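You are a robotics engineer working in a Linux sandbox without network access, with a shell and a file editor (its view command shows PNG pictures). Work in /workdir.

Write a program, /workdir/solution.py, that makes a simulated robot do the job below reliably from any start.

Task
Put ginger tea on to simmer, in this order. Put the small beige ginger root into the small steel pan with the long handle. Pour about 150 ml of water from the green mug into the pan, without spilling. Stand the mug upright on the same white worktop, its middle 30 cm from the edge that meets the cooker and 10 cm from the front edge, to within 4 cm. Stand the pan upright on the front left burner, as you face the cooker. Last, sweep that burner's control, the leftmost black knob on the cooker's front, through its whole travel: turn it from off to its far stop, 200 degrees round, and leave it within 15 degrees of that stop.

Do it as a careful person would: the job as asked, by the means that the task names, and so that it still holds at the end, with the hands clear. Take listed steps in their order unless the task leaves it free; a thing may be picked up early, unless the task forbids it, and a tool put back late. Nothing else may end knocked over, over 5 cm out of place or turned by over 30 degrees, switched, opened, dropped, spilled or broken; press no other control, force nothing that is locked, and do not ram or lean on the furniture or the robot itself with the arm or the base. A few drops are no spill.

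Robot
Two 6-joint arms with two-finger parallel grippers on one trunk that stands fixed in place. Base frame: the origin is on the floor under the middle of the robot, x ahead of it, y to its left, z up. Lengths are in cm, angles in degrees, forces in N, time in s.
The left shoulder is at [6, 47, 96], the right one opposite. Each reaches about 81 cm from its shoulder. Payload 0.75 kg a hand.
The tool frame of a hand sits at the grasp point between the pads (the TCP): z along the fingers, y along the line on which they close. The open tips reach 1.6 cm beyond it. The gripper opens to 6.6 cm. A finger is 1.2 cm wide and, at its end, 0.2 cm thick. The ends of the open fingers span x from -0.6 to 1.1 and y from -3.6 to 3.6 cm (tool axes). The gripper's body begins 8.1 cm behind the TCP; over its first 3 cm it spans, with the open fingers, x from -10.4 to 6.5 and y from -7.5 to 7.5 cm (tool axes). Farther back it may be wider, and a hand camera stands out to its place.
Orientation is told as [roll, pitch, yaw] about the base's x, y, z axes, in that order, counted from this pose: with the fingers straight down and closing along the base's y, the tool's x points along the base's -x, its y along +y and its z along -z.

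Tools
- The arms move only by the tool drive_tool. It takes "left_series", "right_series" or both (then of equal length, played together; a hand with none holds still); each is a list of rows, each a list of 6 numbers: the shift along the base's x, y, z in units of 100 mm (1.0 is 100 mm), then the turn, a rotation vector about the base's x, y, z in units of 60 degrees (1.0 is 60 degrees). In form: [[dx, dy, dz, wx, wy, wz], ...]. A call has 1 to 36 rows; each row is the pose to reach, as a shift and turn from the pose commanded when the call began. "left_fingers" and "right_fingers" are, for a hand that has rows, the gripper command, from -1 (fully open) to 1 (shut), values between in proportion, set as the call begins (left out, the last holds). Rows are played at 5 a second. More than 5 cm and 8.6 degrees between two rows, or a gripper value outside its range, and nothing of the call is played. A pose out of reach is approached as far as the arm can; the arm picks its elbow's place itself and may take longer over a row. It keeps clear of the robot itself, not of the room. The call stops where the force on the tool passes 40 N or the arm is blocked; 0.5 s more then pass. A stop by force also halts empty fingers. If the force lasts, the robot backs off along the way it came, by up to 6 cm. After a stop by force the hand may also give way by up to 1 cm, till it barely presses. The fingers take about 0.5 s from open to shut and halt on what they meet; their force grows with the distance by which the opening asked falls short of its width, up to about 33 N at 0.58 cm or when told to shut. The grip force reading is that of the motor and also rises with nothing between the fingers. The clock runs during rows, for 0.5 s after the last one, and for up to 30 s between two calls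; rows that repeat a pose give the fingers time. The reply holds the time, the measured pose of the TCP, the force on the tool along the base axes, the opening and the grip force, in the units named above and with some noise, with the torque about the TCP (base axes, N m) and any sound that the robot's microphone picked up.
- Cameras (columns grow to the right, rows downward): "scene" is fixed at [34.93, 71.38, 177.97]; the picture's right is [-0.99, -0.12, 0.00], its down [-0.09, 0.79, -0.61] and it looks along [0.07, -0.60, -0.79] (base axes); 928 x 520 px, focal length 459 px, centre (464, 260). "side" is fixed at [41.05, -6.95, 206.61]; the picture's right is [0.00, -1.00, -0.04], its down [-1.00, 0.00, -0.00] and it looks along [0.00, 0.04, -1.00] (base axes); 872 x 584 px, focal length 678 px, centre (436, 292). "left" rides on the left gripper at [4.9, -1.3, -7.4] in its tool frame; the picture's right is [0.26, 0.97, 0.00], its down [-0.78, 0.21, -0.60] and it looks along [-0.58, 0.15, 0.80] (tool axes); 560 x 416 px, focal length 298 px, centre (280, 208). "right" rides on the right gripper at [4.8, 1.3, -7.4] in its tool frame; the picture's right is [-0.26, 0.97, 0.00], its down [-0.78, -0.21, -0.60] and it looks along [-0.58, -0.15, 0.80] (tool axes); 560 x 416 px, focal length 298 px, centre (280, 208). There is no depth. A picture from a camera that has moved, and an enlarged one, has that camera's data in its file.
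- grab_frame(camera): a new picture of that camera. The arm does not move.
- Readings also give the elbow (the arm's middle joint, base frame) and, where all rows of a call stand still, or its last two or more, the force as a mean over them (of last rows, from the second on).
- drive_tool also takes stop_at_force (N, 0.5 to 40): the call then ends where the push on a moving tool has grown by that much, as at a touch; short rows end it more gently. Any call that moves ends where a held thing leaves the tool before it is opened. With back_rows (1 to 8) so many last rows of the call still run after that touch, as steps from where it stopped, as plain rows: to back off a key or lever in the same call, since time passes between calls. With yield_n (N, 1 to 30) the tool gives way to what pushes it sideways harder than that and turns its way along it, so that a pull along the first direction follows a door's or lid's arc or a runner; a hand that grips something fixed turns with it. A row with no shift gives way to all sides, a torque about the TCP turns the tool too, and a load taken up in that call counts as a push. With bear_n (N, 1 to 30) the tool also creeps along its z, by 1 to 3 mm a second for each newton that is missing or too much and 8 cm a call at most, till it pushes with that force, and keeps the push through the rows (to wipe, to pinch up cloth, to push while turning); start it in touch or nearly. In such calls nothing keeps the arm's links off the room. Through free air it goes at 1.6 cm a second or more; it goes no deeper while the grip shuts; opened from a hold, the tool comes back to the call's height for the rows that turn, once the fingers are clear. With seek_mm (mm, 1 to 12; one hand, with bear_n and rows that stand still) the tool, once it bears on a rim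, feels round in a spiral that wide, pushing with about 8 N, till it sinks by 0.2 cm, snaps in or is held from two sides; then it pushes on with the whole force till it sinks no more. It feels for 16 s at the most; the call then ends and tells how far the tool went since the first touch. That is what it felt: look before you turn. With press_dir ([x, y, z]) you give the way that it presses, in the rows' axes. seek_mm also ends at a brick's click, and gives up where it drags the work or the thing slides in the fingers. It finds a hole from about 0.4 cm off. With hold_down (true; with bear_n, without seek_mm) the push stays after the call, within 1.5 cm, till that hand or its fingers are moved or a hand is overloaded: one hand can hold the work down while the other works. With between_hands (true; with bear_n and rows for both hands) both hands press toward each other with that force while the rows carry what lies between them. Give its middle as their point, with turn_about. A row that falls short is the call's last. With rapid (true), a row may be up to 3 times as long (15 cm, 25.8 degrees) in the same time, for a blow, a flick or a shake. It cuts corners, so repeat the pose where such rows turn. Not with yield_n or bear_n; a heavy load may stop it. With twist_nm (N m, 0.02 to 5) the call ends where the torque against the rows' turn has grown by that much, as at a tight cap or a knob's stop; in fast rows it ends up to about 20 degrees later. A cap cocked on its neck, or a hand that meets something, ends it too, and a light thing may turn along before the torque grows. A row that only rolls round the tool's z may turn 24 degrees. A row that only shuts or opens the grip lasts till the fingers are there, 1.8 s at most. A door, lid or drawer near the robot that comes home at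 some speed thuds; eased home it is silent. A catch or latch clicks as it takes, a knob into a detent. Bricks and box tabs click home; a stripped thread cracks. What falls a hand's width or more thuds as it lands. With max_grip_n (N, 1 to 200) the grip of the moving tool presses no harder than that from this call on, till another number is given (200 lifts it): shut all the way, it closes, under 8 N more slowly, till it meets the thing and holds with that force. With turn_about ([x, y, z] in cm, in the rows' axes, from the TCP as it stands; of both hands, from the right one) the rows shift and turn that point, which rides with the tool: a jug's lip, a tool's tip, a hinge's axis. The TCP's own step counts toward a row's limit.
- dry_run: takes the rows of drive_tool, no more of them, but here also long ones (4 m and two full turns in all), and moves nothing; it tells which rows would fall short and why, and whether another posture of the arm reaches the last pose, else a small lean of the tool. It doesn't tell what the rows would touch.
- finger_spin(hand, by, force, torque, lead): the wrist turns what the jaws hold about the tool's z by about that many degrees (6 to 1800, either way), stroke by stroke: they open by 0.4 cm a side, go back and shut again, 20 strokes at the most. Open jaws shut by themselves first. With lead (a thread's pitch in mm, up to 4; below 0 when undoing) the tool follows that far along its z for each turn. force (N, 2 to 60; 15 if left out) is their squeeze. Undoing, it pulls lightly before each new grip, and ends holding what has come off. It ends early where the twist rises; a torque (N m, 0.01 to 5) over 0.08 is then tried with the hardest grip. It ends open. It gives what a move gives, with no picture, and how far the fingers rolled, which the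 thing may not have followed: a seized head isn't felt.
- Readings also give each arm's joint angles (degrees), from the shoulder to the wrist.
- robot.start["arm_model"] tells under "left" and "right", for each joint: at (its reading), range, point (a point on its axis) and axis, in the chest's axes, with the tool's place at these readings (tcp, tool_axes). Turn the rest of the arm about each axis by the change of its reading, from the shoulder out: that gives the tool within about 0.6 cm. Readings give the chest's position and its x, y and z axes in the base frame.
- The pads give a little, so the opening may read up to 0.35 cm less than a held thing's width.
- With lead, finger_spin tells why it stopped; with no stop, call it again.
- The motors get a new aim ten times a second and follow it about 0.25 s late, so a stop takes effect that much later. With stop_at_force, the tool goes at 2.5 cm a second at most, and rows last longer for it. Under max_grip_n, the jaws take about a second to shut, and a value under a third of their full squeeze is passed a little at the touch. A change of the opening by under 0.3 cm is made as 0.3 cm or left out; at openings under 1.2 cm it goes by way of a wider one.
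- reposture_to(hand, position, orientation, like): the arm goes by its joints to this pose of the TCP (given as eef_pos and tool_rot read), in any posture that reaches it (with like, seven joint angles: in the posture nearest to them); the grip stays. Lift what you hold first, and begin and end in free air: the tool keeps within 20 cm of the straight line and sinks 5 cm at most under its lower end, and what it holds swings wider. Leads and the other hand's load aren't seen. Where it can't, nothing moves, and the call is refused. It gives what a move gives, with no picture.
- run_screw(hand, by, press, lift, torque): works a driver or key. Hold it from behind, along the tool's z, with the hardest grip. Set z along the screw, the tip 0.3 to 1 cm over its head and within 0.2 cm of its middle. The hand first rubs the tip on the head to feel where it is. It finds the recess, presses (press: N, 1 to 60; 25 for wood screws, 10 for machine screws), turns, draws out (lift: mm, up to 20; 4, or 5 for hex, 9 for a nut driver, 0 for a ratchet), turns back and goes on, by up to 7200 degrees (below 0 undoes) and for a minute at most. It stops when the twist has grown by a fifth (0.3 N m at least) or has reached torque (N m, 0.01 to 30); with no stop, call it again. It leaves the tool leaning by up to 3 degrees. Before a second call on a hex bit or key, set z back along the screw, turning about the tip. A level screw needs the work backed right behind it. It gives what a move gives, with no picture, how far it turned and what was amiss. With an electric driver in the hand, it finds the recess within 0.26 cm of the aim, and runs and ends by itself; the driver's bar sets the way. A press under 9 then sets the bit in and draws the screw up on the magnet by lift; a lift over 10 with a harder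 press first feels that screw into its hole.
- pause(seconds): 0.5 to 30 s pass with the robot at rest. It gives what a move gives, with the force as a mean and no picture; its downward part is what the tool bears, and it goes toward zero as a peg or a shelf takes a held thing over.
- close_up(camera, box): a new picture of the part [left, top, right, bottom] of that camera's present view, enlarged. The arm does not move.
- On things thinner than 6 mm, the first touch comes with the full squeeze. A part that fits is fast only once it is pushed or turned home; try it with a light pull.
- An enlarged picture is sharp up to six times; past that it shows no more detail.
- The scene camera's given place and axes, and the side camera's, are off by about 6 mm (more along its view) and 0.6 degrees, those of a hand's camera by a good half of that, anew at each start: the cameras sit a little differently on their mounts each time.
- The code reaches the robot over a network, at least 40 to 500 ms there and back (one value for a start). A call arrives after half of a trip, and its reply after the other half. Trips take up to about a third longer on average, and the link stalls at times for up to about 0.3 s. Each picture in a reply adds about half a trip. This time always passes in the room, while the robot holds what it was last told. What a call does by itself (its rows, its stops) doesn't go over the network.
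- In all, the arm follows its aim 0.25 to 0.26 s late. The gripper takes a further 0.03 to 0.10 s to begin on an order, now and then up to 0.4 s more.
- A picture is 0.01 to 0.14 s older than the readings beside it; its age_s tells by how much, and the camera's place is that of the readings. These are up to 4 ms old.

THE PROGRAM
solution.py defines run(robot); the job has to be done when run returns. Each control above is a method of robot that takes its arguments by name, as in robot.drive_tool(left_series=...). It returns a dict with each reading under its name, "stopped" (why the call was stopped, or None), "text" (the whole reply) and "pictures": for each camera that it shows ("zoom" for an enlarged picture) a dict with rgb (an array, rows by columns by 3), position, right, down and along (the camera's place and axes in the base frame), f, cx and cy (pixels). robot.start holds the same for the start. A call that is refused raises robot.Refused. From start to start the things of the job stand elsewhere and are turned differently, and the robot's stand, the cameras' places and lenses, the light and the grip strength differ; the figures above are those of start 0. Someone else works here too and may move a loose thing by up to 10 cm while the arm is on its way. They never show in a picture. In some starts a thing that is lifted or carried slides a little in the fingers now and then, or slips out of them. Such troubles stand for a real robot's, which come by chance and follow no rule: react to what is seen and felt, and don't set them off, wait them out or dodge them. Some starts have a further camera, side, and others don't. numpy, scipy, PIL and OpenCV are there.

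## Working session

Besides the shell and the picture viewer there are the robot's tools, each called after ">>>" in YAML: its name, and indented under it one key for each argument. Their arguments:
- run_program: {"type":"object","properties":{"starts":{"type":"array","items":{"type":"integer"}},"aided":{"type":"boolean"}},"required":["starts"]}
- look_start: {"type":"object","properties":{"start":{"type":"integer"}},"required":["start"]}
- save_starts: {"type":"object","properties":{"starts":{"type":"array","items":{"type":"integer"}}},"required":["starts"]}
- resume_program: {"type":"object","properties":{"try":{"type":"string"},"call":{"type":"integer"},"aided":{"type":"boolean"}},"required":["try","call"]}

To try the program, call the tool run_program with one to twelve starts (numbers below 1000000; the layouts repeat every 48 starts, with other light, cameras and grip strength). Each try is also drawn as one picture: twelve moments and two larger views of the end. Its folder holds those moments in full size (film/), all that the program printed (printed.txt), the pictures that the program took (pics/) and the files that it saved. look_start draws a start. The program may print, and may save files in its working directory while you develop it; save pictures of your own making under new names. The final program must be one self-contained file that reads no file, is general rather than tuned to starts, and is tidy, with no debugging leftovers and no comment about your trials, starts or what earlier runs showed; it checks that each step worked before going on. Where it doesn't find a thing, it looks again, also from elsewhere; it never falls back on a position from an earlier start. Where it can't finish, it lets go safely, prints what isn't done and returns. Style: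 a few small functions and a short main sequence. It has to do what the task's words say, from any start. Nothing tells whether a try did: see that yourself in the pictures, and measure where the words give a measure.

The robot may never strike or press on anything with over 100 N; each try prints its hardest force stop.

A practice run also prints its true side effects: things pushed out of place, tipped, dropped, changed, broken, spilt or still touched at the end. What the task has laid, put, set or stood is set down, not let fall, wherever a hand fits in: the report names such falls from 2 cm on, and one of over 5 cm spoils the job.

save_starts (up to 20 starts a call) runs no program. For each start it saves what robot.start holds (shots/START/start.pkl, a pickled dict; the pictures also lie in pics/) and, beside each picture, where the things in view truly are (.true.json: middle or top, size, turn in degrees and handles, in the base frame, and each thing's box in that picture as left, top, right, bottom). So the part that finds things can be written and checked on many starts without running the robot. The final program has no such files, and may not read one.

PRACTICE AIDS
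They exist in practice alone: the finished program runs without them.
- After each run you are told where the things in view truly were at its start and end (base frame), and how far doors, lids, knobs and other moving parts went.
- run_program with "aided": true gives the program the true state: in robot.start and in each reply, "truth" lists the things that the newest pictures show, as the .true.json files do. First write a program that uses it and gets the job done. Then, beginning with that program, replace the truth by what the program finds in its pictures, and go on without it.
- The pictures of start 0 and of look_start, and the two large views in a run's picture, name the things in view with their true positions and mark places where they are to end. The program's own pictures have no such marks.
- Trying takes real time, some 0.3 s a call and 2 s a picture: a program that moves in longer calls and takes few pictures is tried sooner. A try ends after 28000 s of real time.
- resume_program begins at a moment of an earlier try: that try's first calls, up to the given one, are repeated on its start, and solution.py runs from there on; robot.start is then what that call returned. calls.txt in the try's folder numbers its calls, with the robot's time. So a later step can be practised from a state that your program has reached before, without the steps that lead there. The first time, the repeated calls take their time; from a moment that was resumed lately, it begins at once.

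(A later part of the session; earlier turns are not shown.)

>>> run_program:
  starts: [38400,38402,38406,38408,38412,38422,38424,38430,38436,38441,38444,38446]

```text
start 38400: the program ran to its end; ended at 370 s after 236 calls; force stops 0; side effects: ginger root was let fall 4 cm into its place; picture: runs/103_start38400/film.png
truly, at the start (base frame, cm): ginger root middle [43.6, 0.8, 92.4], turned -80.0 degrees; milk pan middle [61.9, 1.9, 96.3], turned -125.0 degrees; mug middle [48.4, 12.9, 96.1], turned 150.0 degrees; left worktop top [54.0, 23.0, 91.4], turned -90.0 degrees; front left ring top [56.5, -26.5, 94.6], turned -90.0 degrees; front left knob middle [36.8, -22.9, 85.3], turned to 0.0 degrees (shut 0.0, open 200.0); back right knob middle [36.8, -60.0, 85.3], turned to 0.0 degrees (shut 0.0, open 200.0); back left knob middle [36.8, -34.0, 85.3], turned to 0.0 degrees (shut 0.0, open 200.0); front right knob middle [36.8, -71.1, 85.3], turned to 0.0 degrees (shut 0.0, open 200.0); burner cap middle [56.5, -67.5, 92.7], turned -90.0 degrees; burner cap middle [56.5, -26.5, 92.7], turned -90.0 degrees
truly, at the end (base frame, cm): ginger root middle [57.1, -25.6, 96.2], turned -18.0 degrees; milk pan middle [51.2, -32.0, 99.5], turned -125.0 degrees; mug middle [50.4, 21.0, 96.1], turned 160.0 degrees; left worktop top [54.0, 23.0, 91.4], turned -90.0 degrees; front left ring top [56.5, -26.5, 94.6], turned -90.0 degrees; front left knob middle [36.8, -22.9, 85.3], turned to 200.0 degrees (shut 0.0, open 200.0); back right knob middle [36.8, -60.0, 85.3], turned to 0.0 degrees (shut 0.0, open 200.0); back left knob middle [36.8, -34.0, 85.3], turned to 0.0 degrees (shut 0.0, open 200.0); front right knob middle [36.8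, -71.1, 85.3], turned to 0.0 degrees (shut 0.0, open 200.0); burner cap middle [56.5, -67.5, 92.7], turned -90.0 degrees; burner cap middle [56.5, -26.5, 92.7], turned -90.0 degrees
truly, parts that move: front left knob turns from 0 (shut) to 200 (open) degrees: 0 at the start, 0 to 200 on the way, 200 at the end; back right knob turns from 0 (shut) to 200 (open) degrees: 0 at the start, 0 to 0 on the way, 0 at the end; back left knob turns from 0 (shut) to 200 (open) degrees: 0 at the start, 0 to 0 on the way, 0 at the end; front right knob turns from 0 (shut) to 200 (open) degrees: 0 at the start, 0 to 0 on the way, 0 at the end; utensil drawer slides from 0 (shut) to 400 (open) mm: 0 at the start, 0 to 0 on the way, 0 at the end; oven door turns from 0 (shut) to 88 (open) degrees: -0 at the start, -0 to -0 on the way, -0 at the end
Done.

start 38402: the program ran to its end; ended at 417 s after 234 calls; force stops 0; side effects: ginger root was let fall 3 cm into its place; picture: runs/103_start38402/film.png
truly, at the start (base frame, cm): ginger root middle [38.5, -6.6, 92.4], turned 97.0 degrees; milk pan middle [56.9, -3.1, 96.3], turned -125.0 degrees; mug middle [43.4, 7.9, 96.1], turned 150.0 degrees; left worktop top [49.0, 18.0, 91.4], turned -90.0 degrees; front left ring top [51.5, -31.5, 94.6], turned -90.0 degrees; front left knob middle [31.8, -27.9, 85.3], turned to 0.0 degrees (shut 0.0, open 200.0); back left knob middle [31.8, -39.0, 85.3], turned to 0.0 degrees (shut 0.0, open 200.0); burner cap middle [51.5, -31.5, 92.7], turned -90.0 degrees; back right knob middle [31.8, -65.0, 85.3], turned to 0.0 degrees (shut 0.0, open 200.0); burner cap middle [51.5, -72.5, 92.7], turned -90.0 degrees; left hob grate middle [63.2, -34.4,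 92.7], turned -90.0 degrees; front right knob middle [31.8, -76.1, 85.3], turned to 0.0 degrees (shut 0.0, open 200.0); right hob grate middle [63.2, -69.6, 92.7], turned -90.0 degrees
truly, at the end (base frame, cm): ginger root middle [50.8, -30.8, 96.1], turned 140.0 degrees; milk pan middle [46.5, -37.9, 99.5], turned -124.0 degrees; mug middle [46.1, 16.0, 96.1], turned 156.0 degrees; left worktop top [49.0, 18.0, 91.4], turned -90.0 degrees; front left ring top [51.5, -31.5, 94.6], turned -90.0 degrees; front left knob middle [31.8, -27.9, 85.3], turned to 195.0 degrees (shut 0.0, open 200.0); back left knob middle [31.8, -39.0, 85.3], turned to 0.0 degrees (shut 0.0, open 200.0); back right knob middle [31.8, -65.0, 85.3], turned to 0.0 degrees (shut 0.0, open 200.0); burner cap middle [51.5, -31.5, 92.7], turned -90.0 degrees; burner cap middle [51.5, -72.5, 92.7], turned -90.0 degrees; front right knob middle [31.8, -76.1, 85.3], turned to 0.0 degrees (shut 0.0, open 200.0); left hob grate middle [63.2, -34.3, 92.7], turned -90.0 degrees
truly, parts that move: front left knob turns from 0 (shut) to 200 (open) degrees: 0 at the start, 0 to 200 on the way, 195 at the end; back left knob turns from 0 (shut) to 200 (open) degrees: 0 at the start, 0 to 0 on the way, 0 at the end; back right knob turns from 0 (shut) to 200 (open) degrees: 0 at the start, 0 to 0 on the way, 0 at the end; front right knob turns from 0 (shut) to 200 (open) degrees: 0 at the start, 0 to 0 on the way, 0 at the end; utensil drawer slides from 0 (shut) to 400 (open) mm: 0 at the start, 0 to 0 on the way, 0 at the end; oven door turns from 0 (shut) to 88 (open) degrees: -0 at the start, -0 to -0 on the way, -0 at the end
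Done.

start 38406: the program ran to its end; ended at 408 s after 271 calls; force stops 0; side effects: none; picture: runs/103_start38406/film.png
truly, at the start (base frame, cm): ginger root middle [34.6, -10.2, 92.4], turned 92.0 degrees; milk pan middle [51.9, -8.2, 96.3], turned -125.0 degrees; mug middle [38.4, 2.9, 96.1], turned 150.0 degrees; left worktop top [44.0, 13.0, 91.4], turned -90.0 degrees; front left ring top [46.5, -36.5, 94.6], turned -90.0 degrees; front left knob middle [26.8, -32.9, 85.3], turned to 0.0 degrees (shut 0.0, open 200.0); burner cap middle [46.5, -36.5, 92.7], turned -90.0 degrees; pink gerbera middle [71.2, -11.4, 115.6], turned -90.0 degrees; back left knob middle [26.8, -44.0, 85.3], turned to 0.0 degrees (shut 0.0, open 200.0)
truly, at the end (base frame, cm): ginger root middle [44.9, -34.6, 96.1], turned 124.0 degrees; milk pan middle [41.5, -42.1, 99.5], turned -124.0 degrees; mug middle [40.5, 12.3, 96.1], turned 136.0 degrees; left worktop top [44.0, 13.0, 91.4], turned -90.0 degrees; front left ring top [46.5, -36.5, 94.6], turned -90.0 degrees; front left knob middle [26.8, -32.9, 85.3], turned to 200.0 degrees (shut 0.0, open 200.0); back left knob middle [26.8, -44.0, 85.3], turned to 0.0 degrees (shut 0.0, open 200.0); burner cap middle [46.5, -36.5, 92.7], turned -90.0 degrees; left hob grate middle [58.1, -39.4, 92.7], turned -90.0 degrees; back right knob middle [26.8, -70.0, 85.3], turned to 0.0 degrees (shut 0.0, open 200.0)
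truly, parts that move: front left knob turns from 0 (shut) to 200 (open) degrees: 0 at the start, 0 to 200 on the way, 200 at the end; back left knob turns from 0 (shut) to 200 (open) degrees: 0 at the start, 0 to 0 on the way, 0 at the end; utensil drawer slides from 0 (shut) to 400 (open) mm: 0 at the start, 0 to 0 on the way, 0 at the end; back right knob turns from 0 (shut) to 200 (open) degrees: 0 at the start, 0 to 0 on the way, 0 at the end; oven door turns from 0 (shut) to 88 (open) degrees: -0 at the start, -0 to -0 on the way, -0 at the end
Setback: the ginger isn't between the fingers
Done.

start 38408: the program ran to its end; ended at 394 s after 255 calls; force stops 0; side effects: ginger root was let fall 3 cm into its place; picture: runs/103_start38408/film.png
truly, at the start (base frame, cm): ginger root middle [43.6, -3.0, 92.4], turned 64.0 degrees; milk pan middle [61.9, 1.9, 96.3], turned -125.0 degrees; mug middle [48.4, 12.9, 96.1], turned 150.0 degrees; left worktop top [54.0, 23.0, 91.4], turned -90.0 degrees; front left ring top [56.5, -26.5, 94.6], turned -90.0 degrees; front left knob middle [36.8, -22.9, 85.3], turned to 0.0 degrees (shut 0.0, open 200.0); back right knob middle [36.8, -60.0, 85.3], turned to 0.0 degrees (shut 0.0, open 200.0); back left knob middle [36.8, -34.0, 85.3], turned to 0.0 degrees (shut 0.0, open 200.0); front right knob middle [36.8, -71.1, 85.3], turned to 0.0 degrees (shut 0.0, open 200.0); burner cap middle [56.5, -67.5, 92.7], turned -90.0 degrees; burner cap middle [56.5, -26.5, 92.7], turned -90.0 degrees
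truly, at the end (base frame, cm): ginger root middle [56.8, -25.5, 96.1], turned 138.0 degrees; milk pan middle [51.3, -32.4, 99.5], turned -126.0 degrees; mug middle [49.8, 20.2, 96.1], turned 158.0 degrees; left worktop top [54.0, 23.0, 91.4], turned -90.0 degrees; front left ring top [56.5, -26.5, 94.6], turned -90.0 degrees; front left knob middle [36.8, -22.9, 85.3], turned to 195.7 degrees (shut 0.0, open 200.0); back right knob middle [36.8, -60.0, 85.3], turned to 0.0 degrees (shut 0.0, open 200.0); back left knob middle [36.8, -34.0, 85.3], turned to 0.0 degrees (shut 0.0, open 200.0); front right knob middle [36.8, -71.1, 85.3], turned to 0.0 degrees (shut 0.0, open 200.0); burner cap middle [56.5, -67.5, 92.7], turned -90.0 degrees; burner cap middle [56.5, -26.5, 92.7], turned -90.0 degrees
truly, parts that move: front left knob turns from 0 (shut) to 200 (open) degrees: 0 at the start, 0 to 200 on the way, 195.7 at the end; back right knob turns from 0 (shut) to 200 (open) degrees: 0 at the start, 0 to 0 on the way, 0 at the end; back left knob turns from 0 (shut) to 200 (open) degrees: 0 at the start, 0 to 0 on the way, 0 at the end; front right knob turns from 0 (shut) to 200 (open) degrees: 0 at the start, 0 to 0 on the way, 0 at the end; utensil drawer slides from 0 (shut) to 400 (open) mm: 0 at the start, 0 to 0 on the way, 0 at the end; oven door turns from 0 (shut) to 88 (open) degrees: -0 at the start, -0 to -0 on the way, -0 at the end
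Done.

start 38412: the program ran to its end; ended at 361 s after 228 calls; force stops 0; side effects: none; picture: runs/103_start38412/film.png
truly, at the start (base frame, cm): ginger root middle [33.8, 6.8, 92.4], turned 82.0 degrees; milk pan middle [51.9, 11.9, 96.3], turned -125.0 degrees; mug middle [38.4, 22.9, 96.1], turned 150.0 degrees; left worktop top [44.0, 33.0, 91.4], turned -90.0 degrees; front left ring top [46.5, -16.5, 94.6], turned -90.0 degrees; front left knob middle [26.8, -12.9, 85.3], turned to 0.0 degrees (shut 0.0, open 200.0); burner cap middle [46.5, -57.5, 92.7], turned -90.0 degrees; back right knob middle [26.8, -50.0, 85.3], turned to 0.0 degrees (shut 0.0, open 200.0); front right knob middle [26.8, -61.1, 85.3], turned to 0.0 degrees (shut 0.0, open 200.0); right hob grate middle [58.2, -54.6, 92.7], turned -90.0 degrees; back left knob middle [26.8, -24.0, 85.3], turned to 0.0 degrees (shut 0.0, open 200.0); pink gerbera middle [71.2, 8.6, 115.6], turned -90.0 degrees; burner cap middle [46.5, -16.5, 92.7], turned -90.0 degrees; pink gerbera middle [71.4, 13.8, 115.3], turned -90.0 degrees; apple middle [65.5, 25.2, 97.5], turned -104.0 degrees; left hob grate middle [58.2, -19.4, 92.7], turned -90.0 degrees
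truly, at the end (base frame, cm): ginger root middle [45.9, -15.6, 96.1], turned 145.0 degrees; milk pan middle [41.8, -22.8, 99.5], turned -127.0 degrees; mug middle [40.1, 32.8, 96.1], turned 143.0 degrees; left worktop top [44.0, 33.0, 91.4], turned -90.0 degrees; front left ring top [46.5, -16.5, 94.6], turned -90.0 degrees; front left knob middle [26.8, -12.9, 85.3], turned to 200.0 degrees (shut 0.0, open 200.0); back right knob middle [26.8, -50.0, 85.3], turned to 0.0 degrees (shut 0.0, open 200.0); burner cap middle [46.5, -57.5, 92.7], turned -90.0 degrees; front right knob middle [26.8, -61.1, 85.3], turned to 0.0 degrees (shut 0.0, open 200.0); right hob grate middle [58.2, -54.6, 92.7], turned -90.0 degrees; back left knob middle [26.8, -24.0, 85.3], turned to 0.0 degrees (shut 0.0, open 200.0); orange middle [64.9, 39.8, 98.0], turned -54.0 degrees; burner cap middle [46.5, -16.5, 92.7], turned -90.0 degrees
truly, parts that move: front left knob turns from 0 (shut) to 200 (open) degrees: 0 at the start, 0 to 200 on the way, 200 at the end; back right knob turns from 0 (shut) to 200 (open) degrees: 0 at the start, 0 to 0 on the way, 0 at the end; front right knob turns from 0 (shut) to 200 (open) degrees: 0 at the start, 0 to 0 on the way, 0 at the end; back left knob turns from 0 (shut) to 200 (open) degrees: 0 at the start, 0 to 0 on the way, 0 at the end; utensil drawer slides from 0 (shut) to 400 (open) mm: 0 at the start, 0 to 0 on the way, 0 at the end; oven door turns from 0 (shut) to 88 (open) degrees: -0 at the start, -0 to -0 on the way, -0 at the end
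Done.

start 38422: the program ran to its end; ended at 434 s after 250 calls; force stops 0; side effects: ginger root was let fall 3 cm into its place; picture: runs/103_start38422/film.png
truly, at the start (base frame, cm): ginger root middle [43.7, 1.2, 92.4], turned -77.0 degrees; milk pan middle [61.9, 1.9, 96.3], turned -125.0 degrees; mug middle [48.4, 12.9, 96.1], turned 150.0 degrees; left worktop top [54.0, 23.0, 91.4], turned -90.0 degrees; front left ring top [56.5, -26.5, 94.6], turned -90.0 degrees; front left knob middle [36.8, -22.9, 85.3], turned to 0.0 degrees (shut 0.0, open 200.0); back right knob middle [36.8, -60.0, 85.3], turned to 0.0 degrees (shut 0.0, open 200.0); back left knob middle [36.8, -34.0, 85.3], turned to 0.0 degrees (shut 0.0, open 200.0); front right knob middle [36.8, -71.1, 85.3], turned to 0.0 degrees (shut 0.0, open 200.0); burner cap middle [56.5, -67.5, 92.7], turned -90.0 degrees; burner cap middle [56.5, -26.5, 92.7], turned -90.0 degrees
truly, at the end (base frame, cm): ginger root middle [55.3, -26.1, 96.1], turned -33.0 degrees; milk pan middle [51.7, -31.3, 99.5], turned -125.0 degrees; mug middle [50.7, 20.9, 96.1], turned 161.0 degrees; left worktop top [54.0, 23.0, 91.4], turned -90.0 degrees; front left ring top [56.5, -26.5, 94.6], turned -90.0 degrees; front left knob middle [36.8, -22.9, 85.3], turned to 200.0 degrees (shut 0.0, open 200.0); back right knob middle [36.8, -60.0, 85.3], turned to 0.0 degrees (shut 0.0, open 200.0); back left knob middle [36.8, -34.0, 85.3], turned to 0.0 degrees (shut 0.0, open 200.0); front right knob middle [36.8, -71.1, 85.3], turned to 0.0 degrees (shut 0.0, open 200.0); burner cap middle [56.5, -67.5, 92.7], turned -90.0 degrees; burner cap middle [56.5, -26.5, 92.7], turned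 -90.0 degrees
truly, parts that move: front left knob turns from 0 (shut) to 200 (open) degrees: 0 at the start, 0 to 200 on the way, 200 at the end; back right knob turns from 0 (shut) to 200 (open) degrees: 0 at the start, 0 to 0 on the way, 0 at the end; back left knob turns from 0 (shut) to 200 (open) degrees: 0 at the start, 0 to 0 on the way, 0 at the end; front right knob turns from 0 (shut) to 200 (open) degrees: 0 at the start, 0 to 0 on the way, 0 at the end; utensil drawer slides from 0 (shut) to 400 (open) mm: 0 at the start, 0 to 0 on the way, 0 at the end; oven door turns from 0 (shut) to 88 (open) degrees: -0 at the start, -0 to -0 on the way, -0 at the end
Done.

start 38424: the program ran to its end; ended at 293 s after 208 calls; force stops 0; side effects: milk pan was dropped, not set down; picture: runs/103_start38424/film.png
truly, at the start (base frame, cm): ginger root middle [33.2, -3.3, 92.4], turned -86.0 degrees; milk pan middle [51.9, 1.9, 96.3], turned -125.0 degrees; mug middle [38.4, 12.9, 96.1], turned 150.0 degrees; left worktop top [44.0, 23.0, 91.4], turned -90.0 degrees; front left ring top [46.5, -26.5, 94.6], turned -90.0 degrees; front left knob middle [26.8, -22.9, 85.3], turned to 0.0 degrees (shut 0.0, open 200.0); back left knob middle [26.8, -34.0, 85.3], turned to 0.0 degrees (shut 0.0, open 200.0); back right knob middle [26.8, -60.0, 85.3], turned to 0.0 degrees (shut 0.0, open 200.0); burner cap middle [46.5, -26.5, 92.7], turned -90.0 degrees; burner cap middle [46.5, -67.5, 92.7], turned -90.0 degrees; left hob grate middle [58.2, -29.4, 92.7], turned -90.0 degrees; right hob grate middle [58.2, -64.6, 92.7], turned -90.0 degrees; front right knob middle [26.8, -71.1, 85.3], turned to 0.0 degrees (shut 0.0, open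 200.0); orange middle [64.9, 29.8, 98.0], turned -54.0 degrees; orange middle [70.2, 35.9, 99.2], turned -110.0 degrees
truly, at the end (base frame, cm): ginger root middle [49.8, -3.5, 93.5], turned -61.0 degrees; milk pan middle [45.1, -11.2, 98.1], turned -120.0 degrees; mug middle [41.0, 21.7, 96.1], turned 151.0 degrees; left worktop top [44.0, 23.0, 91.4], turned -90.0 degrees; front left ring top [46.5, -26.5, 94.6], turned -90.0 degrees; front left knob middle [26.8, -22.9, 85.3], turned to 0.0 degrees (shut 0.0, open 200.0); back right knob middle [26.8, -60.0, 85.3], turned to 0.0 degrees (shut 0.0, open 200.0); back left knob middle [26.8, -34.0, 85.3], turned to 0.0 degrees (shut 0.0, open 200.0); burner cap middle [46.5, -67.5, 92.7], turned -90.0 degrees; burner cap middle [46.5, -26.5, 92.7], turned -90.0 degrees; front right knob middle [26.8, -71.1, 85.3], turned to 0.0 degrees (shut 0.0, open 200.0); right hob grate middle [58.2, -64.6, 92.7], turned -90.0 degrees; left hob grate middle [58.2, -29.4, 92.7], turned -90.0 degrees; orange middle [64.9, 29.8, 98.0], turned -54.0 degrees
truly, parts that move: front left knob turns from 0 (shut) to 200 (open) degrees: 0 at the start, 0 to 0 on the way, 0 at the end; back left knob turns from 0 (shut) to 200 (open) degrees: 0 at the start, 0 to 0 on the way, 0 at the end; back right knob turns from 0 (shut) to 200 (open) degrees: 0 at the start, 0 to 0 on the way, 0 at the end; front right knob turns from 0 (shut) to 200 (open) degrees: 0 at the start, 0 to 0 on the way, 0 at the end; utensil drawer slides from 0 (shut) to 400 (open) mm: 0 at the start, 0 to 0 on the way, 0 at the end
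Setback: the pan isn't between the fingers
Setback: the pan wasn't found
Setback: the pan wasn't found
Setback: the pan wasn't found
Setback: the pan wasn't found
Setback: the pan wasn't found
Not done: the pan onto the burner; the knob to its far stop

start 38430: the program ran to its end; ended at 352 s after 228 calls; force stops 0; side effects: ginger root was let fall 4 cm into its place; picture: runs/103_start38430/film.png
truly, at the start (base frame, cm): ginger root middle [44.2, -2.8, 92.4], turned -79.0 degrees; milk pan middle [61.9, 1.9, 96.3], turned -125.0 degrees; mug middle [48.4, 12.9, 96.1], turned 150.0 degrees; left worktop top [54.0, 23.0, 91.4], turned -90.0 degrees; front left ring top [56.5, -26.5, 94.6], turned -90.0 degrees; front left knob middle [36.8, -22.9, 85.3], turned to 0.0 degrees (shut 0.0, open 200.0); back left knob middle [36.8, -34.0, 85.3], turned to 0.0 degrees (shut 0.0, open 200.0); back right knob middle [36.8, -60.0, 85.3], turned to 0.0 degrees (shut 0.0, open 200.0); front right knob middle [36.8, -71.1, 85.3], turned to 0.0 degrees (shut 0.0, open 200.0); burner cap middle [56.5, -26.5, 92.7], turned -90.0 degrees; burner cap middle [56.5, -67.5, 92.7], turned -90.0 degrees
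truly, at the end (base frame, cm): ginger root middle [56.4, -27.9, 96.1], turned -41.0 degrees; milk pan middle [51.6, -33.4, 99.5], turned -126.0 degrees; mug middle [50.0, 20.6, 96.1], turned 163.0 degrees; left worktop top [54.0, 23.0, 91.4], turned -90.0 degrees; front left ring top [56.5, -26.5, 94.6], turned -90.0 degrees; front left knob middle [36.8, -22.9, 85.3], turned to 200.0 degrees (shut 0.0, open 200.0); back left knob middle [36.8, -34.0, 85.3], turned to 0.0 degrees (shut 0.0, open 200.0); back right knob middle [36.8, -60.0, 85.3], turned to 0.0 degrees (shut 0.0, open 200.0); front right knob middle [36.8, -71.1, 85.3], turned to 0.0 degrees (shut 0.0, open 200.0); burner cap middle [56.5, -26.5, 92.7], turned -90.0 degrees; burner cap middle [56.5, -67.5, 92.7], turned -90.0 degrees
truly, parts that move: front left knob turns from 0 (shut) to 200 (open) degrees: 0 at the start, 0 to 200 on the way, 200 at the end; back left knob turns from 0 (shut) to 200 (open) degrees: 0 at the start, 0 to 0 on the way, 0 at the end; back right knob turns from 0 (shut) to 200 (open) degrees: 0 at the start, 0 to 0 on the way, 0 at the end; front right knob turns from 0 (shut) to 200 (open) degrees: 0 at the start, 0 to 0 on the way, 0 at the end; utensil drawer slides from 0 (shut) to 400 (open) mm: 0 at the start, 0 to 0 on the way, 0 at the end; oven door turns from 0 (shut) to 88 (open) degrees: -0 at the start, -0 to -0 on the way, -0 at the end
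Done.

start 38436: the program ran to its end; ended at 350 s after 228 calls; force stops 0; side effects: ginger root was let fall 3 cm into its place; picture: runs/103_start38436/film.png
truly, at the start (base frame, cm): ginger root middle [43.8, -1.8, 92.4], turned -97.0 degrees; milk pan middle [61.9, 1.8, 96.3], turned -125.0 degrees; mug middle [48.5, 12.9, 96.1], turned 150.0 degrees; left worktop top [54.0, 23.0, 91.4], turned -90.0 degrees; front left ring top [56.5, -26.5, 94.6], turned -90.0 degrees; front left knob middle [36.8, -22.9, 85.3], turned to 0.0 degrees (shut 0.0, open 200.0); back left knob middle [36.8, -34.0, 85.3], turned to 0.0 degrees (shut 0.0, open 200.0); burner cap middle [56.5, -26.5, 92.7], turned -90.0 degrees
truly, at the end (base frame, cm): ginger root middle [56.1, -26.0, 96.1], turned -33.0 degrees; milk pan middle [51.5, -32.0, 99.5], turned -125.0 degrees; mug middle [50.3, 21.7, 96.1], turned 152.0 degrees; left worktop top [54.0, 23.0, 91.4], turned -90.0 degrees; front left ring top [56.5, -26.5, 94.6], turned -90.0 degrees; front left knob middle [36.8, -22.9, 85.3], turned to 200.0 degrees (shut 0.0, open 200.0); back left knob middle [36.8, -34.0, 85.3], turned to 0.0 degrees (shut 0.0, open 200.0); back right knob middle [36.8, -60.0, 85.3], turned to 0.0 degrees (shut 0.0, open 200.0); front right knob middle [36.8, -71.1, 85.3], turned to 0.0 degrees (shut 0.0, open 200.0); burner cap middle [56.5, -26.5, 92.7], turned -90.0 degrees; burner cap middle [56.5, -67.5, 92.7], turned -90.0 degrees
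truly, parts that move: front left knob turns from 0 (shut) to 200 (open) degrees: 0 at the start, 0 to 200 on the way, 200 at the end; back left knob turns from 0 (shut) to 200 (open) degrees: 0 at the start, 0 to 0 on the way, 0 at the end; back right knob turns from 0 (shut) to 200 (open) degrees: 0 at the start, 0 to 0 on the way, 0 at the end; front right knob turns from 0 (shut) to 200 (open) degrees: 0 at the start, 0 to 0 on the way, 0 at the end; utensil drawer slides from 0 (shut) to 400 (open) mm: 0 at the start, 0 to 0 on the way, 0 at the end; oven door turns from 0 (shut) to 88 (open) degrees: -0 at the start, -0 to -0 on the way, -0 at the end
Done.

start 38441: the program ran to its end; ended at 441 s after 288 calls; force stops 0; side effects: none; picture: runs/103_start38441/film.png
truly, at the start (base frame, cm): ginger root middle [38.7, 9.1, 92.4], turned 117.0 degrees; milk pan middle [56.9, 16.9, 96.3], turned -125.0 degrees; mug middle [43.4, 27.9, 96.1], turned 150.0 degrees; left worktop top [49.0, 38.0, 91.4], turned -90.0 degrees; front left ring top [51.5, -11.5, 94.6], turned -90.0 degrees; front left knob middle [31.8, -7.9, 85.3], turned to 0.0 degrees (shut 0.0, open 200.0); back right knob middle [31.8, -45.0, 85.3], turned to 0.0 degrees (shut 0.0, open 200.0); front right knob middle [31.8, -56.1, 85.3], turned to 0.0 degrees (shut 0.0, open 200.0); burner cap middle [51.5, -52.5, 92.7], turned -90.0 degrees; right hob grate middle [63.2, -49.6, 92.7], turned -90.0 degrees; back left knob middle [31.8, -19.0, 85.3], turned to 0.0 degrees (shut 0.0, open 200.0)
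truly, at the end (base frame, cm): ginger root middle [51.0, -11.8, 96.1], turned 150.0 degrees; milk pan middle [46.7, -18.2, 99.5], turned -128.0 degrees; mug middle [43.5, 35.5, 96.1], turned 168.0 degrees; left worktop top [49.0, 38.0, 91.4], turned -90.0 degrees; front left ring top [51.5, -11.5, 94.6], turned -90.0 degrees; front left knob middle [31.8, -7.9, 85.3], turned to 200.0 degrees (shut 0.0, open 200.0); back right knob middle [31.8, -45.0, 85.3], turned to 0.0 degrees (shut 0.0, open 200.0); front right knob middle [31.8, -56.1, 85.3], turned to 0.0 degrees (shut 0.0, open 200.0); burner cap middle [51.5, -52.5, 92.7], turned -90.0 degrees; back left knob middle [31.8, -19.0, 85.3], turned to 0.0 degrees (shut 0.0, open 200.0); right hob grate middle [63.2, -49.6, 92.7], turned -90.0 degrees
truly, parts that move: front left knob turns from 0 (shut) to 200 (open) degrees: 0 at the start, 0 to 200 on the way, 200 at the end; back right knob turns from 0 (shut) to 200 (open) degrees: 0 at the start, 0 to 0 on the way, 0 at the end; front right knob turns from 0 (shut) to 200 (open) degrees: 0 at the start, 0 to 0 on the way, 0 at the end; back left knob turns from 0 (shut) to 200 (open) degrees: 0 at the start, 0 to 0 on the way, 0 at the end; utensil drawer slides from 0 (shut) to 400 (open) mm: 0 at the start, 0 to 0 on the way, 0 at the end; oven door turns from 0 (shut) to 88 (open) degrees: -0 at the start, -0 to -0 on the way, -0 at the end
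Done.

start 38444: the program ran to its end; ended at 406 s after 231 calls; force stops 0; side effects: none; picture: runs/103_start38444/film.png
truly, at the start (base frame, cm): ginger root middle [39.4, 4.0, 92.4], turned 102.0 degrees; milk pan middle [56.9, 11.9, 96.3], turned -125.0 degrees; mug middle [43.4, 22.9, 96.1], turned 150.0 degrees; left worktop top [49.0, 33.0, 91.4], turned -90.0 degrees; front left ring top [51.5, -16.5, 94.6], turned -90.0 degrees; front left knob middle [31.8, -12.9, 85.3], turned to 0.0 degrees (shut 0.0, open 200.0); back right knob middle [31.8, -50.0, 85.3], turned to 0.0 degrees (shut 0.0, open 200.0); burner cap middle [51.5, -57.5, 92.7], turned -90.0 degrees; front right knob middle [31.8, -61.1, 85.3], turned to 0.0 degrees (shut 0.0, open 200.0); back left knob middle [31.8, -24.0, 85.3], turned to 0.0 degrees (shut 0.0, open 200.0); right hob grate middle [63.2, -54.6, 92.7], turned -90.0 degrees; burner cap middle [51.5, -16.5, 92.7], turned -90.0 degrees
truly, at the end (base frame, cm): ginger root middle [50.4, -15.2, 96.1], turned 151.0 degrees; milk pan middle [46.1, -22.1, 99.5], turned -124.0 degrees; mug middle [45.8, 31.8, 96.1], turned 152.0 degrees; left worktop top [49.0, 33.0, 91.4], turned -90.0 degrees; front left ring top [51.5, -16.5, 94.6], turned -90.0 degrees; front left knob middle [31.8, -12.9, 85.3], turned to 196.1 degrees (shut 0.0, open 200.0); back right knob middle [31.8, -50.0, 85.3], turned to 0.0 degrees (shut 0.0, open 200.0); front right knob middle [31.8, -61.1, 85.3], turned to 0.0 degrees (shut 0.0, open 200.0); burner cap middle [51.5, -57.5, 92.7], turned -90.0 degrees; back left knob middle [31.8, -24.0, 85.3], turned to 0.0 degrees (shut 0.0, open 200.0); right hob grate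 middle [63.2, -54.6, 92.7], turned -90.0 degrees; burner cap middle [51.5, -16.5, 92.7], turned -90.0 degrees
truly, parts that move: front left knob turns from 0 (shut) to 200 (open) degrees: 0 at the start, 0 to 200 on the way, 196.1 at the end; back right knob turns from 0 (shut) to 200 (open) degrees: 0 at the start, 0 to 0 on the way, 0 at the end; front right knob turns from 0 (shut) to 200 (open) degrees: 0 at the start, 0 to 0 on the way, 0 at the end; back left knob turns from 0 (shut) to 200 (open) degrees: 0 at the start, 0 to 0 on the way, 0 at the end; utensil drawer slides from 0 (shut) to 400 (open) mm: 0 at the start, 0 to 0 on the way, 0 at the end; oven door turns from 0 (shut) to 88 (open) degrees: -0 at the start, -0 to -0 on the way, -0 at the end
Done.

start 38446: the program ran to its end; ended at 359 s after 233 calls; force stops 0; side effects: ginger root was let fall 3 cm into its place; picture: runs/103_start38446/film.png
truly, at the start (base frame, cm): ginger root middle [39.3, -6.9, 92.4], turned -94.0 degrees; milk pan middle [56.9, -3.2, 96.3], turned -125.0 degrees; mug middle [43.5, 7.9, 96.1], turned 150.0 degrees; left worktop top [49.0, 18.0, 91.4], turned -90.0 degrees; front left ring top [51.5, -31.5, 94.6], turned -90.0 degrees; front left knob middle [31.8, -27.9, 85.3], turned to 0.0 degrees (shut 0.0, open 200.0); burner cap middle [51.5, -31.5, 92.7], turned -90.0 degrees; back left knob middle [31.8, -39.0, 85.3], turned to 0.0 degrees (shut 0.0, open 200.0)
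truly, at the end (base frame, cm): ginger root middle [50.8, -30.6, 96.1], turned -53.0 degrees; milk pan middle [46.3, -36.6, 99.5], turned -125.0 degrees; mug middle [45.0, 15.6, 96.1], turned 162.0 degrees; left worktop top [49.0, 18.0, 91.4], turned -90.0 degrees; front left ring top [51.5, -31.5, 94.6], turned -90.0 degrees; front left knob middle [31.8, -27.9, 85.3], turned to 200.0 degrees (shut 0.0, open 200.0); back left knob middle [31.8, -39.0, 85.3], turned to 0.0 degrees (shut 0.0, open 200.0); back right knob middle [31.8, -65.0, 85.3], turned to 0.0 degrees (shut 0.0, open 200.0); burner cap middle [51.5, -31.5, 92.7], turned -90.0 degrees; burner cap middle [51.5, -72.5, 92.7], turned -90.0 degrees; front right knob middle [31.8, -76.1, 85.3], turned to 0.0 degrees (shut 0.0, open 200.0); left hob grate middle [63.1, -34.4, 92.7], turned -90.0 degrees
truly, parts that move: front left knob turns from 0 (shut) to 200 (open) degrees: 0 at the start, 0 to 200 on the way, 200 at the end; back left knob turns from 0 (shut) to 200 (open) degrees: 0 at the start, 0 to 0 on the way, 0 at the end; back right knob turns from 0 (shut) to 200 (open) degrees: 0 at the start, 0 to 0 on the way, 0 at the end; front right knob turns from 0 (shut) to 200 (open) degrees: 0 at the start, 0 to 0 on the way, 0 at the end; utensil drawer slides from 0 (shut) to 400 (open) mm: 0 at the start, 0 to 0 on the way, 0 at the end; oven door turns from 0 (shut) to 88 (open) degrees: -0 at the start, -0 to -0 on the way, -0 at the end
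Done.
```

View /workdir/runs/103_start38424/film.png

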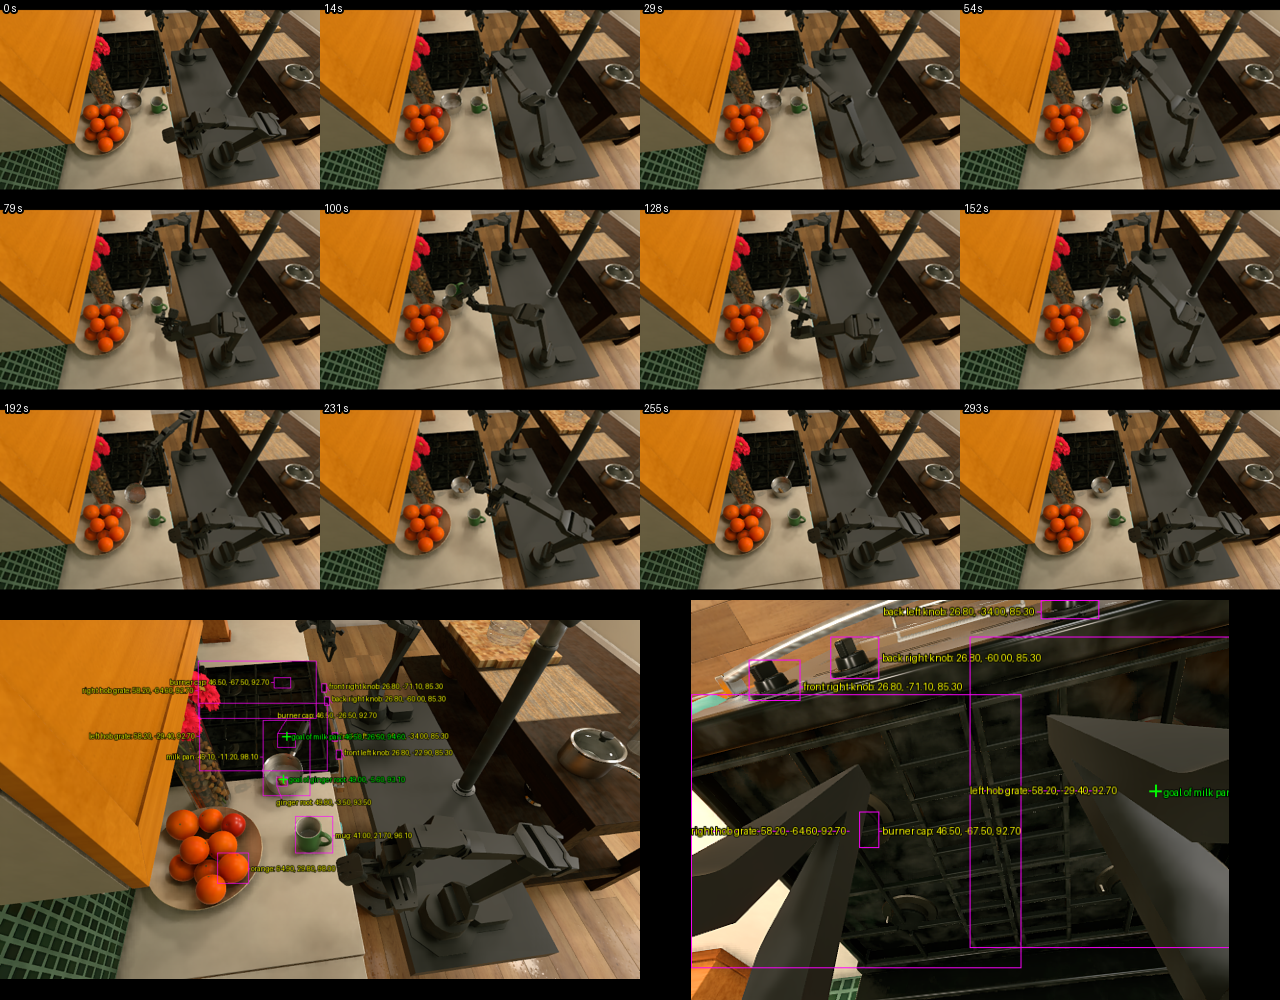

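```bash
cd /workdir && cat src/i_pan.py; sed -n 125,175p runs/103_start38424/calls.txt | cut -c1-260; ls runs/103_start38424 runs/103_start38424/pics | tr '\n' ' '
```

```text
# ---------------------------------------------------------------- the pan

def burner_views(hand, place):
    for distance, dip in ((24, 85), (17, 70), (30, 75)):
        hand.hover(place, distance, dip)
        yield hand.look()


def find_burner(kitchen):
    """The middle of the burner nearest to the worktop's corner, level with its grate."""
    near = np.r_[kitchen.corner + [15, -17, 0.2], 0, 0, 0]
    for view in burner_views(kitchen.right, near[:3] - 2 * X):
        ring = search(view, burner_model, near, grid((8, 8, 0), 0.25), [0], 0.35)
        print('burner', ring[:3] - kitchen.corner, contrast(view, burner_model, ring, np.zeros((1, 3)), 0.35), turn_of(kitchen.right.skew))  #dbg
        if contrast(view, burner_model, ring, np.zeros((1, 3)), 0.35)[0] > 0.55:
            return np.r_[ring[:2], GRATE_Z]
    raise Setback("the burner wasn't found")


def pan_grip(pan, dip, back=0.0, above=0.0, roll=90):
    """One finger lies along the top of the handle and one under it, so that the pan can't swing down."""
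    place = pan[:3] + (15.5 + back) * heading(pan[3]) + (7.3 + 0.24 * back + above) * Z
    return place, aim(pan[3] + 180, dip) @ turn(Z * roll)


def sight_handle(hand, pan):
    """The pan's pose by its handle, seen end on and from a little above, so that it shows against the worktop."""
    for back, above in ((9, 1.2), (10, 2.6), (9, 0)):
        hand.move(*pan_grip(pan, 27, back, above), speed=6, within=0.4)
        show(hand, 'near')  #dbg
        view = hand.look()
        spots = candidates(view, pan_handle_end_on, pan, grid((1.8, 1.8, 2.8), 0.3), [0], 0.2, 3)
        seen, score = best_fit(view, pan_handle_end_on, spots, [0.5, 0.5, 0.5, 0, 0, 0], 0.4)
        print('handle', seen[:3] - pan[:3], round(score, 2), turn_of(hand.skew))  #dbg
        if score > 0.24:
            return seen
    raise Setback("the pan's handle isn't before the fingers")


def grip_handle(hand, seen):
    """The hand dips more than the handle slopes, so that its body clears the cooker's grate.

    Fingers that shut too far are on the handle's flank and try beside it. Gives the pan's pose as gripped.
    """
    poses = [seen + np.r_[aside * heading(seen[3] + 90), 0, 0, 0] for aside in (0.7, 1.5, -0.1, 0.7)]
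    for back in (8, 2):
        hand.move(*pan_grip(poses[0], 27, back), speed=5, within=0.4)
    for pan in poses:
        hand.move(*pan_grip(pan, 27), speed=3)
        print('at handle', hand.place - pan_grip(pan, 27)[0], hand.reading('wrist_force'))  #dbg
        hand.grasp(PAN, pan, 200)
        show(hand, 'grip'); print(true_tilt(hand, PAN))  #dbg
        if hand.opening > 2.1 or pan is poses[-1]:
            return pan
        hand.fingers(6.6)


def take_pan(kitchen):
    """Gives how far the arm's readings in this posture are off those with which it looks from above."""
    hand = kitchen.right

    def go_and_look(pan):
        hand.travel(*first_in_reach(hand.side, (pan_grip(pan, dip, 8.5, 7, roll=0) for dip in range(50, 20, -5))))
        return hand.look()

    pan, _ = kitchen.inspect(hand, PAN, go_and_look)
    hand.move(*pan_grip(pan, 32, 11, 3), speed=14)
    return grip_handle(hand, sight_handle(hand, pan))[:2] - pan[:2]


def lift_pan(kitchen):
    """A stretched arm can't lift the pan, so it slides it nearer first, short of the cooker."""
    hand, pan = kitchen.right, kitchen.poses["pan"]
    back = heading(pan[3])
    slide = min(norm(hand.span) - 46, (pan[1] - kitchen.corner[1] - PAN_RADIUS - 2) / max(-back[1], 0.1))
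    if slide > 0:
        hand.move(hand.place + slide * back + Z, speed=4)
        hand.taken_at = hand.place, hand.axes
        kitchen.poses["pan"] = pan + np.r_[slide * back, 0, 0, 0]
    hand.move(hand.place + 6 * Z + 1.5 * back, speed=5, within=8)
    hand.move(hand.place + 10 * Z + 3 * back, turn(np.cross(Z, back) * 12) @ hand.axes, speed=6, within=3)
    show(hand, 'lifted'); print(true_tilt(hand, PAN))  #dbg


def stand_pan(kitchen, shift):
    """The pan hangs a little nose down from the fingers; it comes level again as it is lowered."""
    hand, goal = kitchen.right, np.r_[kitchen.burner[:2] + shift, GRATE_Z, HANDLE_COURSE, 0, 0]
    hand.set_down(*pan_grip(goal, 15, above=0.4))
    print('down', true_tilt(hand, PAN))  #dbg
    kitchen.poses["pan"] = goal
    hand.let_go(-10 * hand.axes[:, 2])


def pan_on_cooker(kitchen):
    """Where the pan stands near the burner. Its black handle is lost against the cooker."""
    for view in burner_views(kitchen.right, kitchen.burner):
        pan = find(view, BOWL, np.r_[kitchen.burner, 0], grid((11, 11, 0), 0.35), near_by=True)
        print('off burner', LOG[-1][1][:3] - kitchen.burner, round(LOG[-1][2], 2))  #dbg
        if pan is not None:
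            return pan[:3]
    kitchen.locate(PAN)
    raise Setback("the pan is still on the worktop")


def nudge_pan(kitchen, pan):
    """The shut fingers dip into the pan, well above the water, and draw it by its wall to the burner's middle."""
    hand, way = kitchen.right, heading(bearing(kitchen.burner - pan))
    inside, middle = (np.r_[place[:2], pan[2] + PAN_HEIGHT - 0.9] for place in (pan, kitchen.burner))
    course = bearing(middle - SHOULDERS[hand.side])
    _, axes = first_in_reach(hand.side, ((middle + 5 * way, aim(course, dip)) for dip in range(75, 50, -5)))
    fingers = hand_cloud(0) @ axes.T
    end = middle + (PAN_RADIUS - (fingers[fingers[:, 2] < 1] @ way).max()) * way
    hand.travel(inside + 7 * Z, axes)
    hand.move(inside + 3 * Z, axes, speed=4, within=0.6, right_fingers=1)
    for place in (inside, end, middle + 2 * Z):
        hand.creep(place, axes)
    hand.move(middle + 10 * Z, axes, speed=8)
    hand.fingers(6.6)


def put_pan(kitchen):
    if kitchen.on_worktop(PAN):
        kitchen.burner = find_burner(kitchen)
        shift = take_pan(kitchen)
        lift_pan(kitchen)
        stand_pan(kitchen, shift)
    for near_enough in (2.3, 2.8, 3.5):
        pan = pan_on_cooker(kitchen)
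        if norm(pan[:2] - kitchen.burner[:2]) < near_enough:
            return
        nudge_pan(kitchen, pan)
    raise Setback("the pan doesn't stand on the burner's middle")
125 182.8 s drive_tool
126 184.3 s drive_tool
127 186.9 s drive_tool
128 189.0 s drive_tool
129 191.6 s drive_tool
130 194.2 s drive_tool
131 195.8 s drive_tool
132 198.1 s reposture_to
133 199.1 s drive_tool
134 199.2 s grab_frame
135 199.2 s close_up
136 200.8 s grab_frame
137 200.9 s close_up
138 204.4 s reposture_to
139 205.4 s drive_tool
140 205.4 s grab_frame
141 208.0 s reposture_to
142 208.9 s drive_tool
143 209.0 s grab_frame
144 212.0 s reposture_to
145 212.9 s drive_tool
146 213.0 s grab_frame
147 216.2 s reposture_to
148 217.1 s drive_tool
149 217.2 s grab_frame
150 217.3 s close_up
151 219.3 s grab_frame
152 219.4 s close_up
153 223.3 s reposture_to
154 224.2 s drive_tool
155 224.3 s grab_frame
156 226.9 s reposture_to
157 227.9 s drive_tool
158 227.9 s grab_frame
159 231.0 s reposture_to
160 231.9 s drive_tool
161 232.0 s grab_frame
162 235.1 s reposture_to
163 236.1 s drive_tool
164 236.1 s grab_frame
165 236.2 s close_up
166 238.3 s grab_frame
167 238.4 s close_up
168 242.2 s reposture_to
169 243.1 s drive_tool
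170 243.2 s grab_frame
171 245.9 s reposture_to
172 246.8 s drive_tool
173 246.9 s grab_frame
174 250.1 s reposture_to
175 251.1 s drive_tool
runs/103_start38424: calls.txt film film.png pics printed.txt solution.py  runs/103_start38424/pics: 000_left.json 000_left.png 000_right.json 000_right.png 000_scene.json 000_scene.png 000_side.json 000_side.png 001_scene.json 001_scene.png 002_zoom.json 002_zoom.png 005_left.json 005_left.png 009_scene.json 009_scene.png 010_zoom.json 010_zoom.png 014_left.json 014_left.png 019_left.json 019_left.png 031_left.json 031_left.png 046_left.json 046_left.png 050_left.json 050_left.png 051_zoom.json 051_zoom.png 054_left.json 054_left.png 055_zoom.json 055_zoom.png 060_left.json 060_left.png 061_zoom.json 061_zoom.png 065_right.json 065_right.png 070_left.json 070_left.png 074_left.json 074_left.png 083_right.json 083_right.png 084_zoom.json 084_zoom.png 086_right.json 086_right.png 087_zoom.json 087_zoom.png 090_right.json 090_right.png 091_zoom.json 091_zoom.png 094_right.json 094_right.png 095_zoom.json 095_zoom.png 101_right.json 101_right.png 102_zoom.json 102_zoom.png 120_left.json 120_left.png 121_zoom.json 121_zoom.png 125_left.json 125_left.png 126_zoom.json 126_zoom.png 130_left.json 130_left.png 131_zoom.json 131_zoom.png 139_right.json 139_right.png 143_right.json 143_right.png 147_right.json 147_right.png 161_scene.json 161_scene.png 162_zoom.json 162_zoom.png 163_side.json 163_side.png 164_zoom.json 164_zoom.png 167_left.json 167_left.png 170_left.json 170_left.png 174_left.json 174_left.png 177_scene.json 177_scene.png 178_zoom.json 178_zoom.png 179_side.json 179_side.png 180_zoom.json 180_zoom.png 183_left.json 183_left.png 186_left.json 186_left.png 190_left.json 190_left.png 193_scene.json 193_scene.png 194_zoom.json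 194_zoom.png 195_side.json 195_side.png 196_zoom.json 196_zoom.png 199_left.json 199_left.png 202_left.json 202_left.png 206_left.json 206_left.png 209_scene.json 209_scene.png 210_zoom.json 210_zoom.png 211_side.json 211_side.png 212_zoom.json 212_zoom.png 215_left.json 215_left.png 218_left.json 218_left.png 222_left.json 222_left.png 225_scene.json 225_scene.png 226_zoom.json 226_zoom.png 227_side.json 227_side.png 228_zoom.json 228_zoom.png 231_left.json 231_left.png 234_left.json 234_left.png 238_left.json 238_left.png 
```

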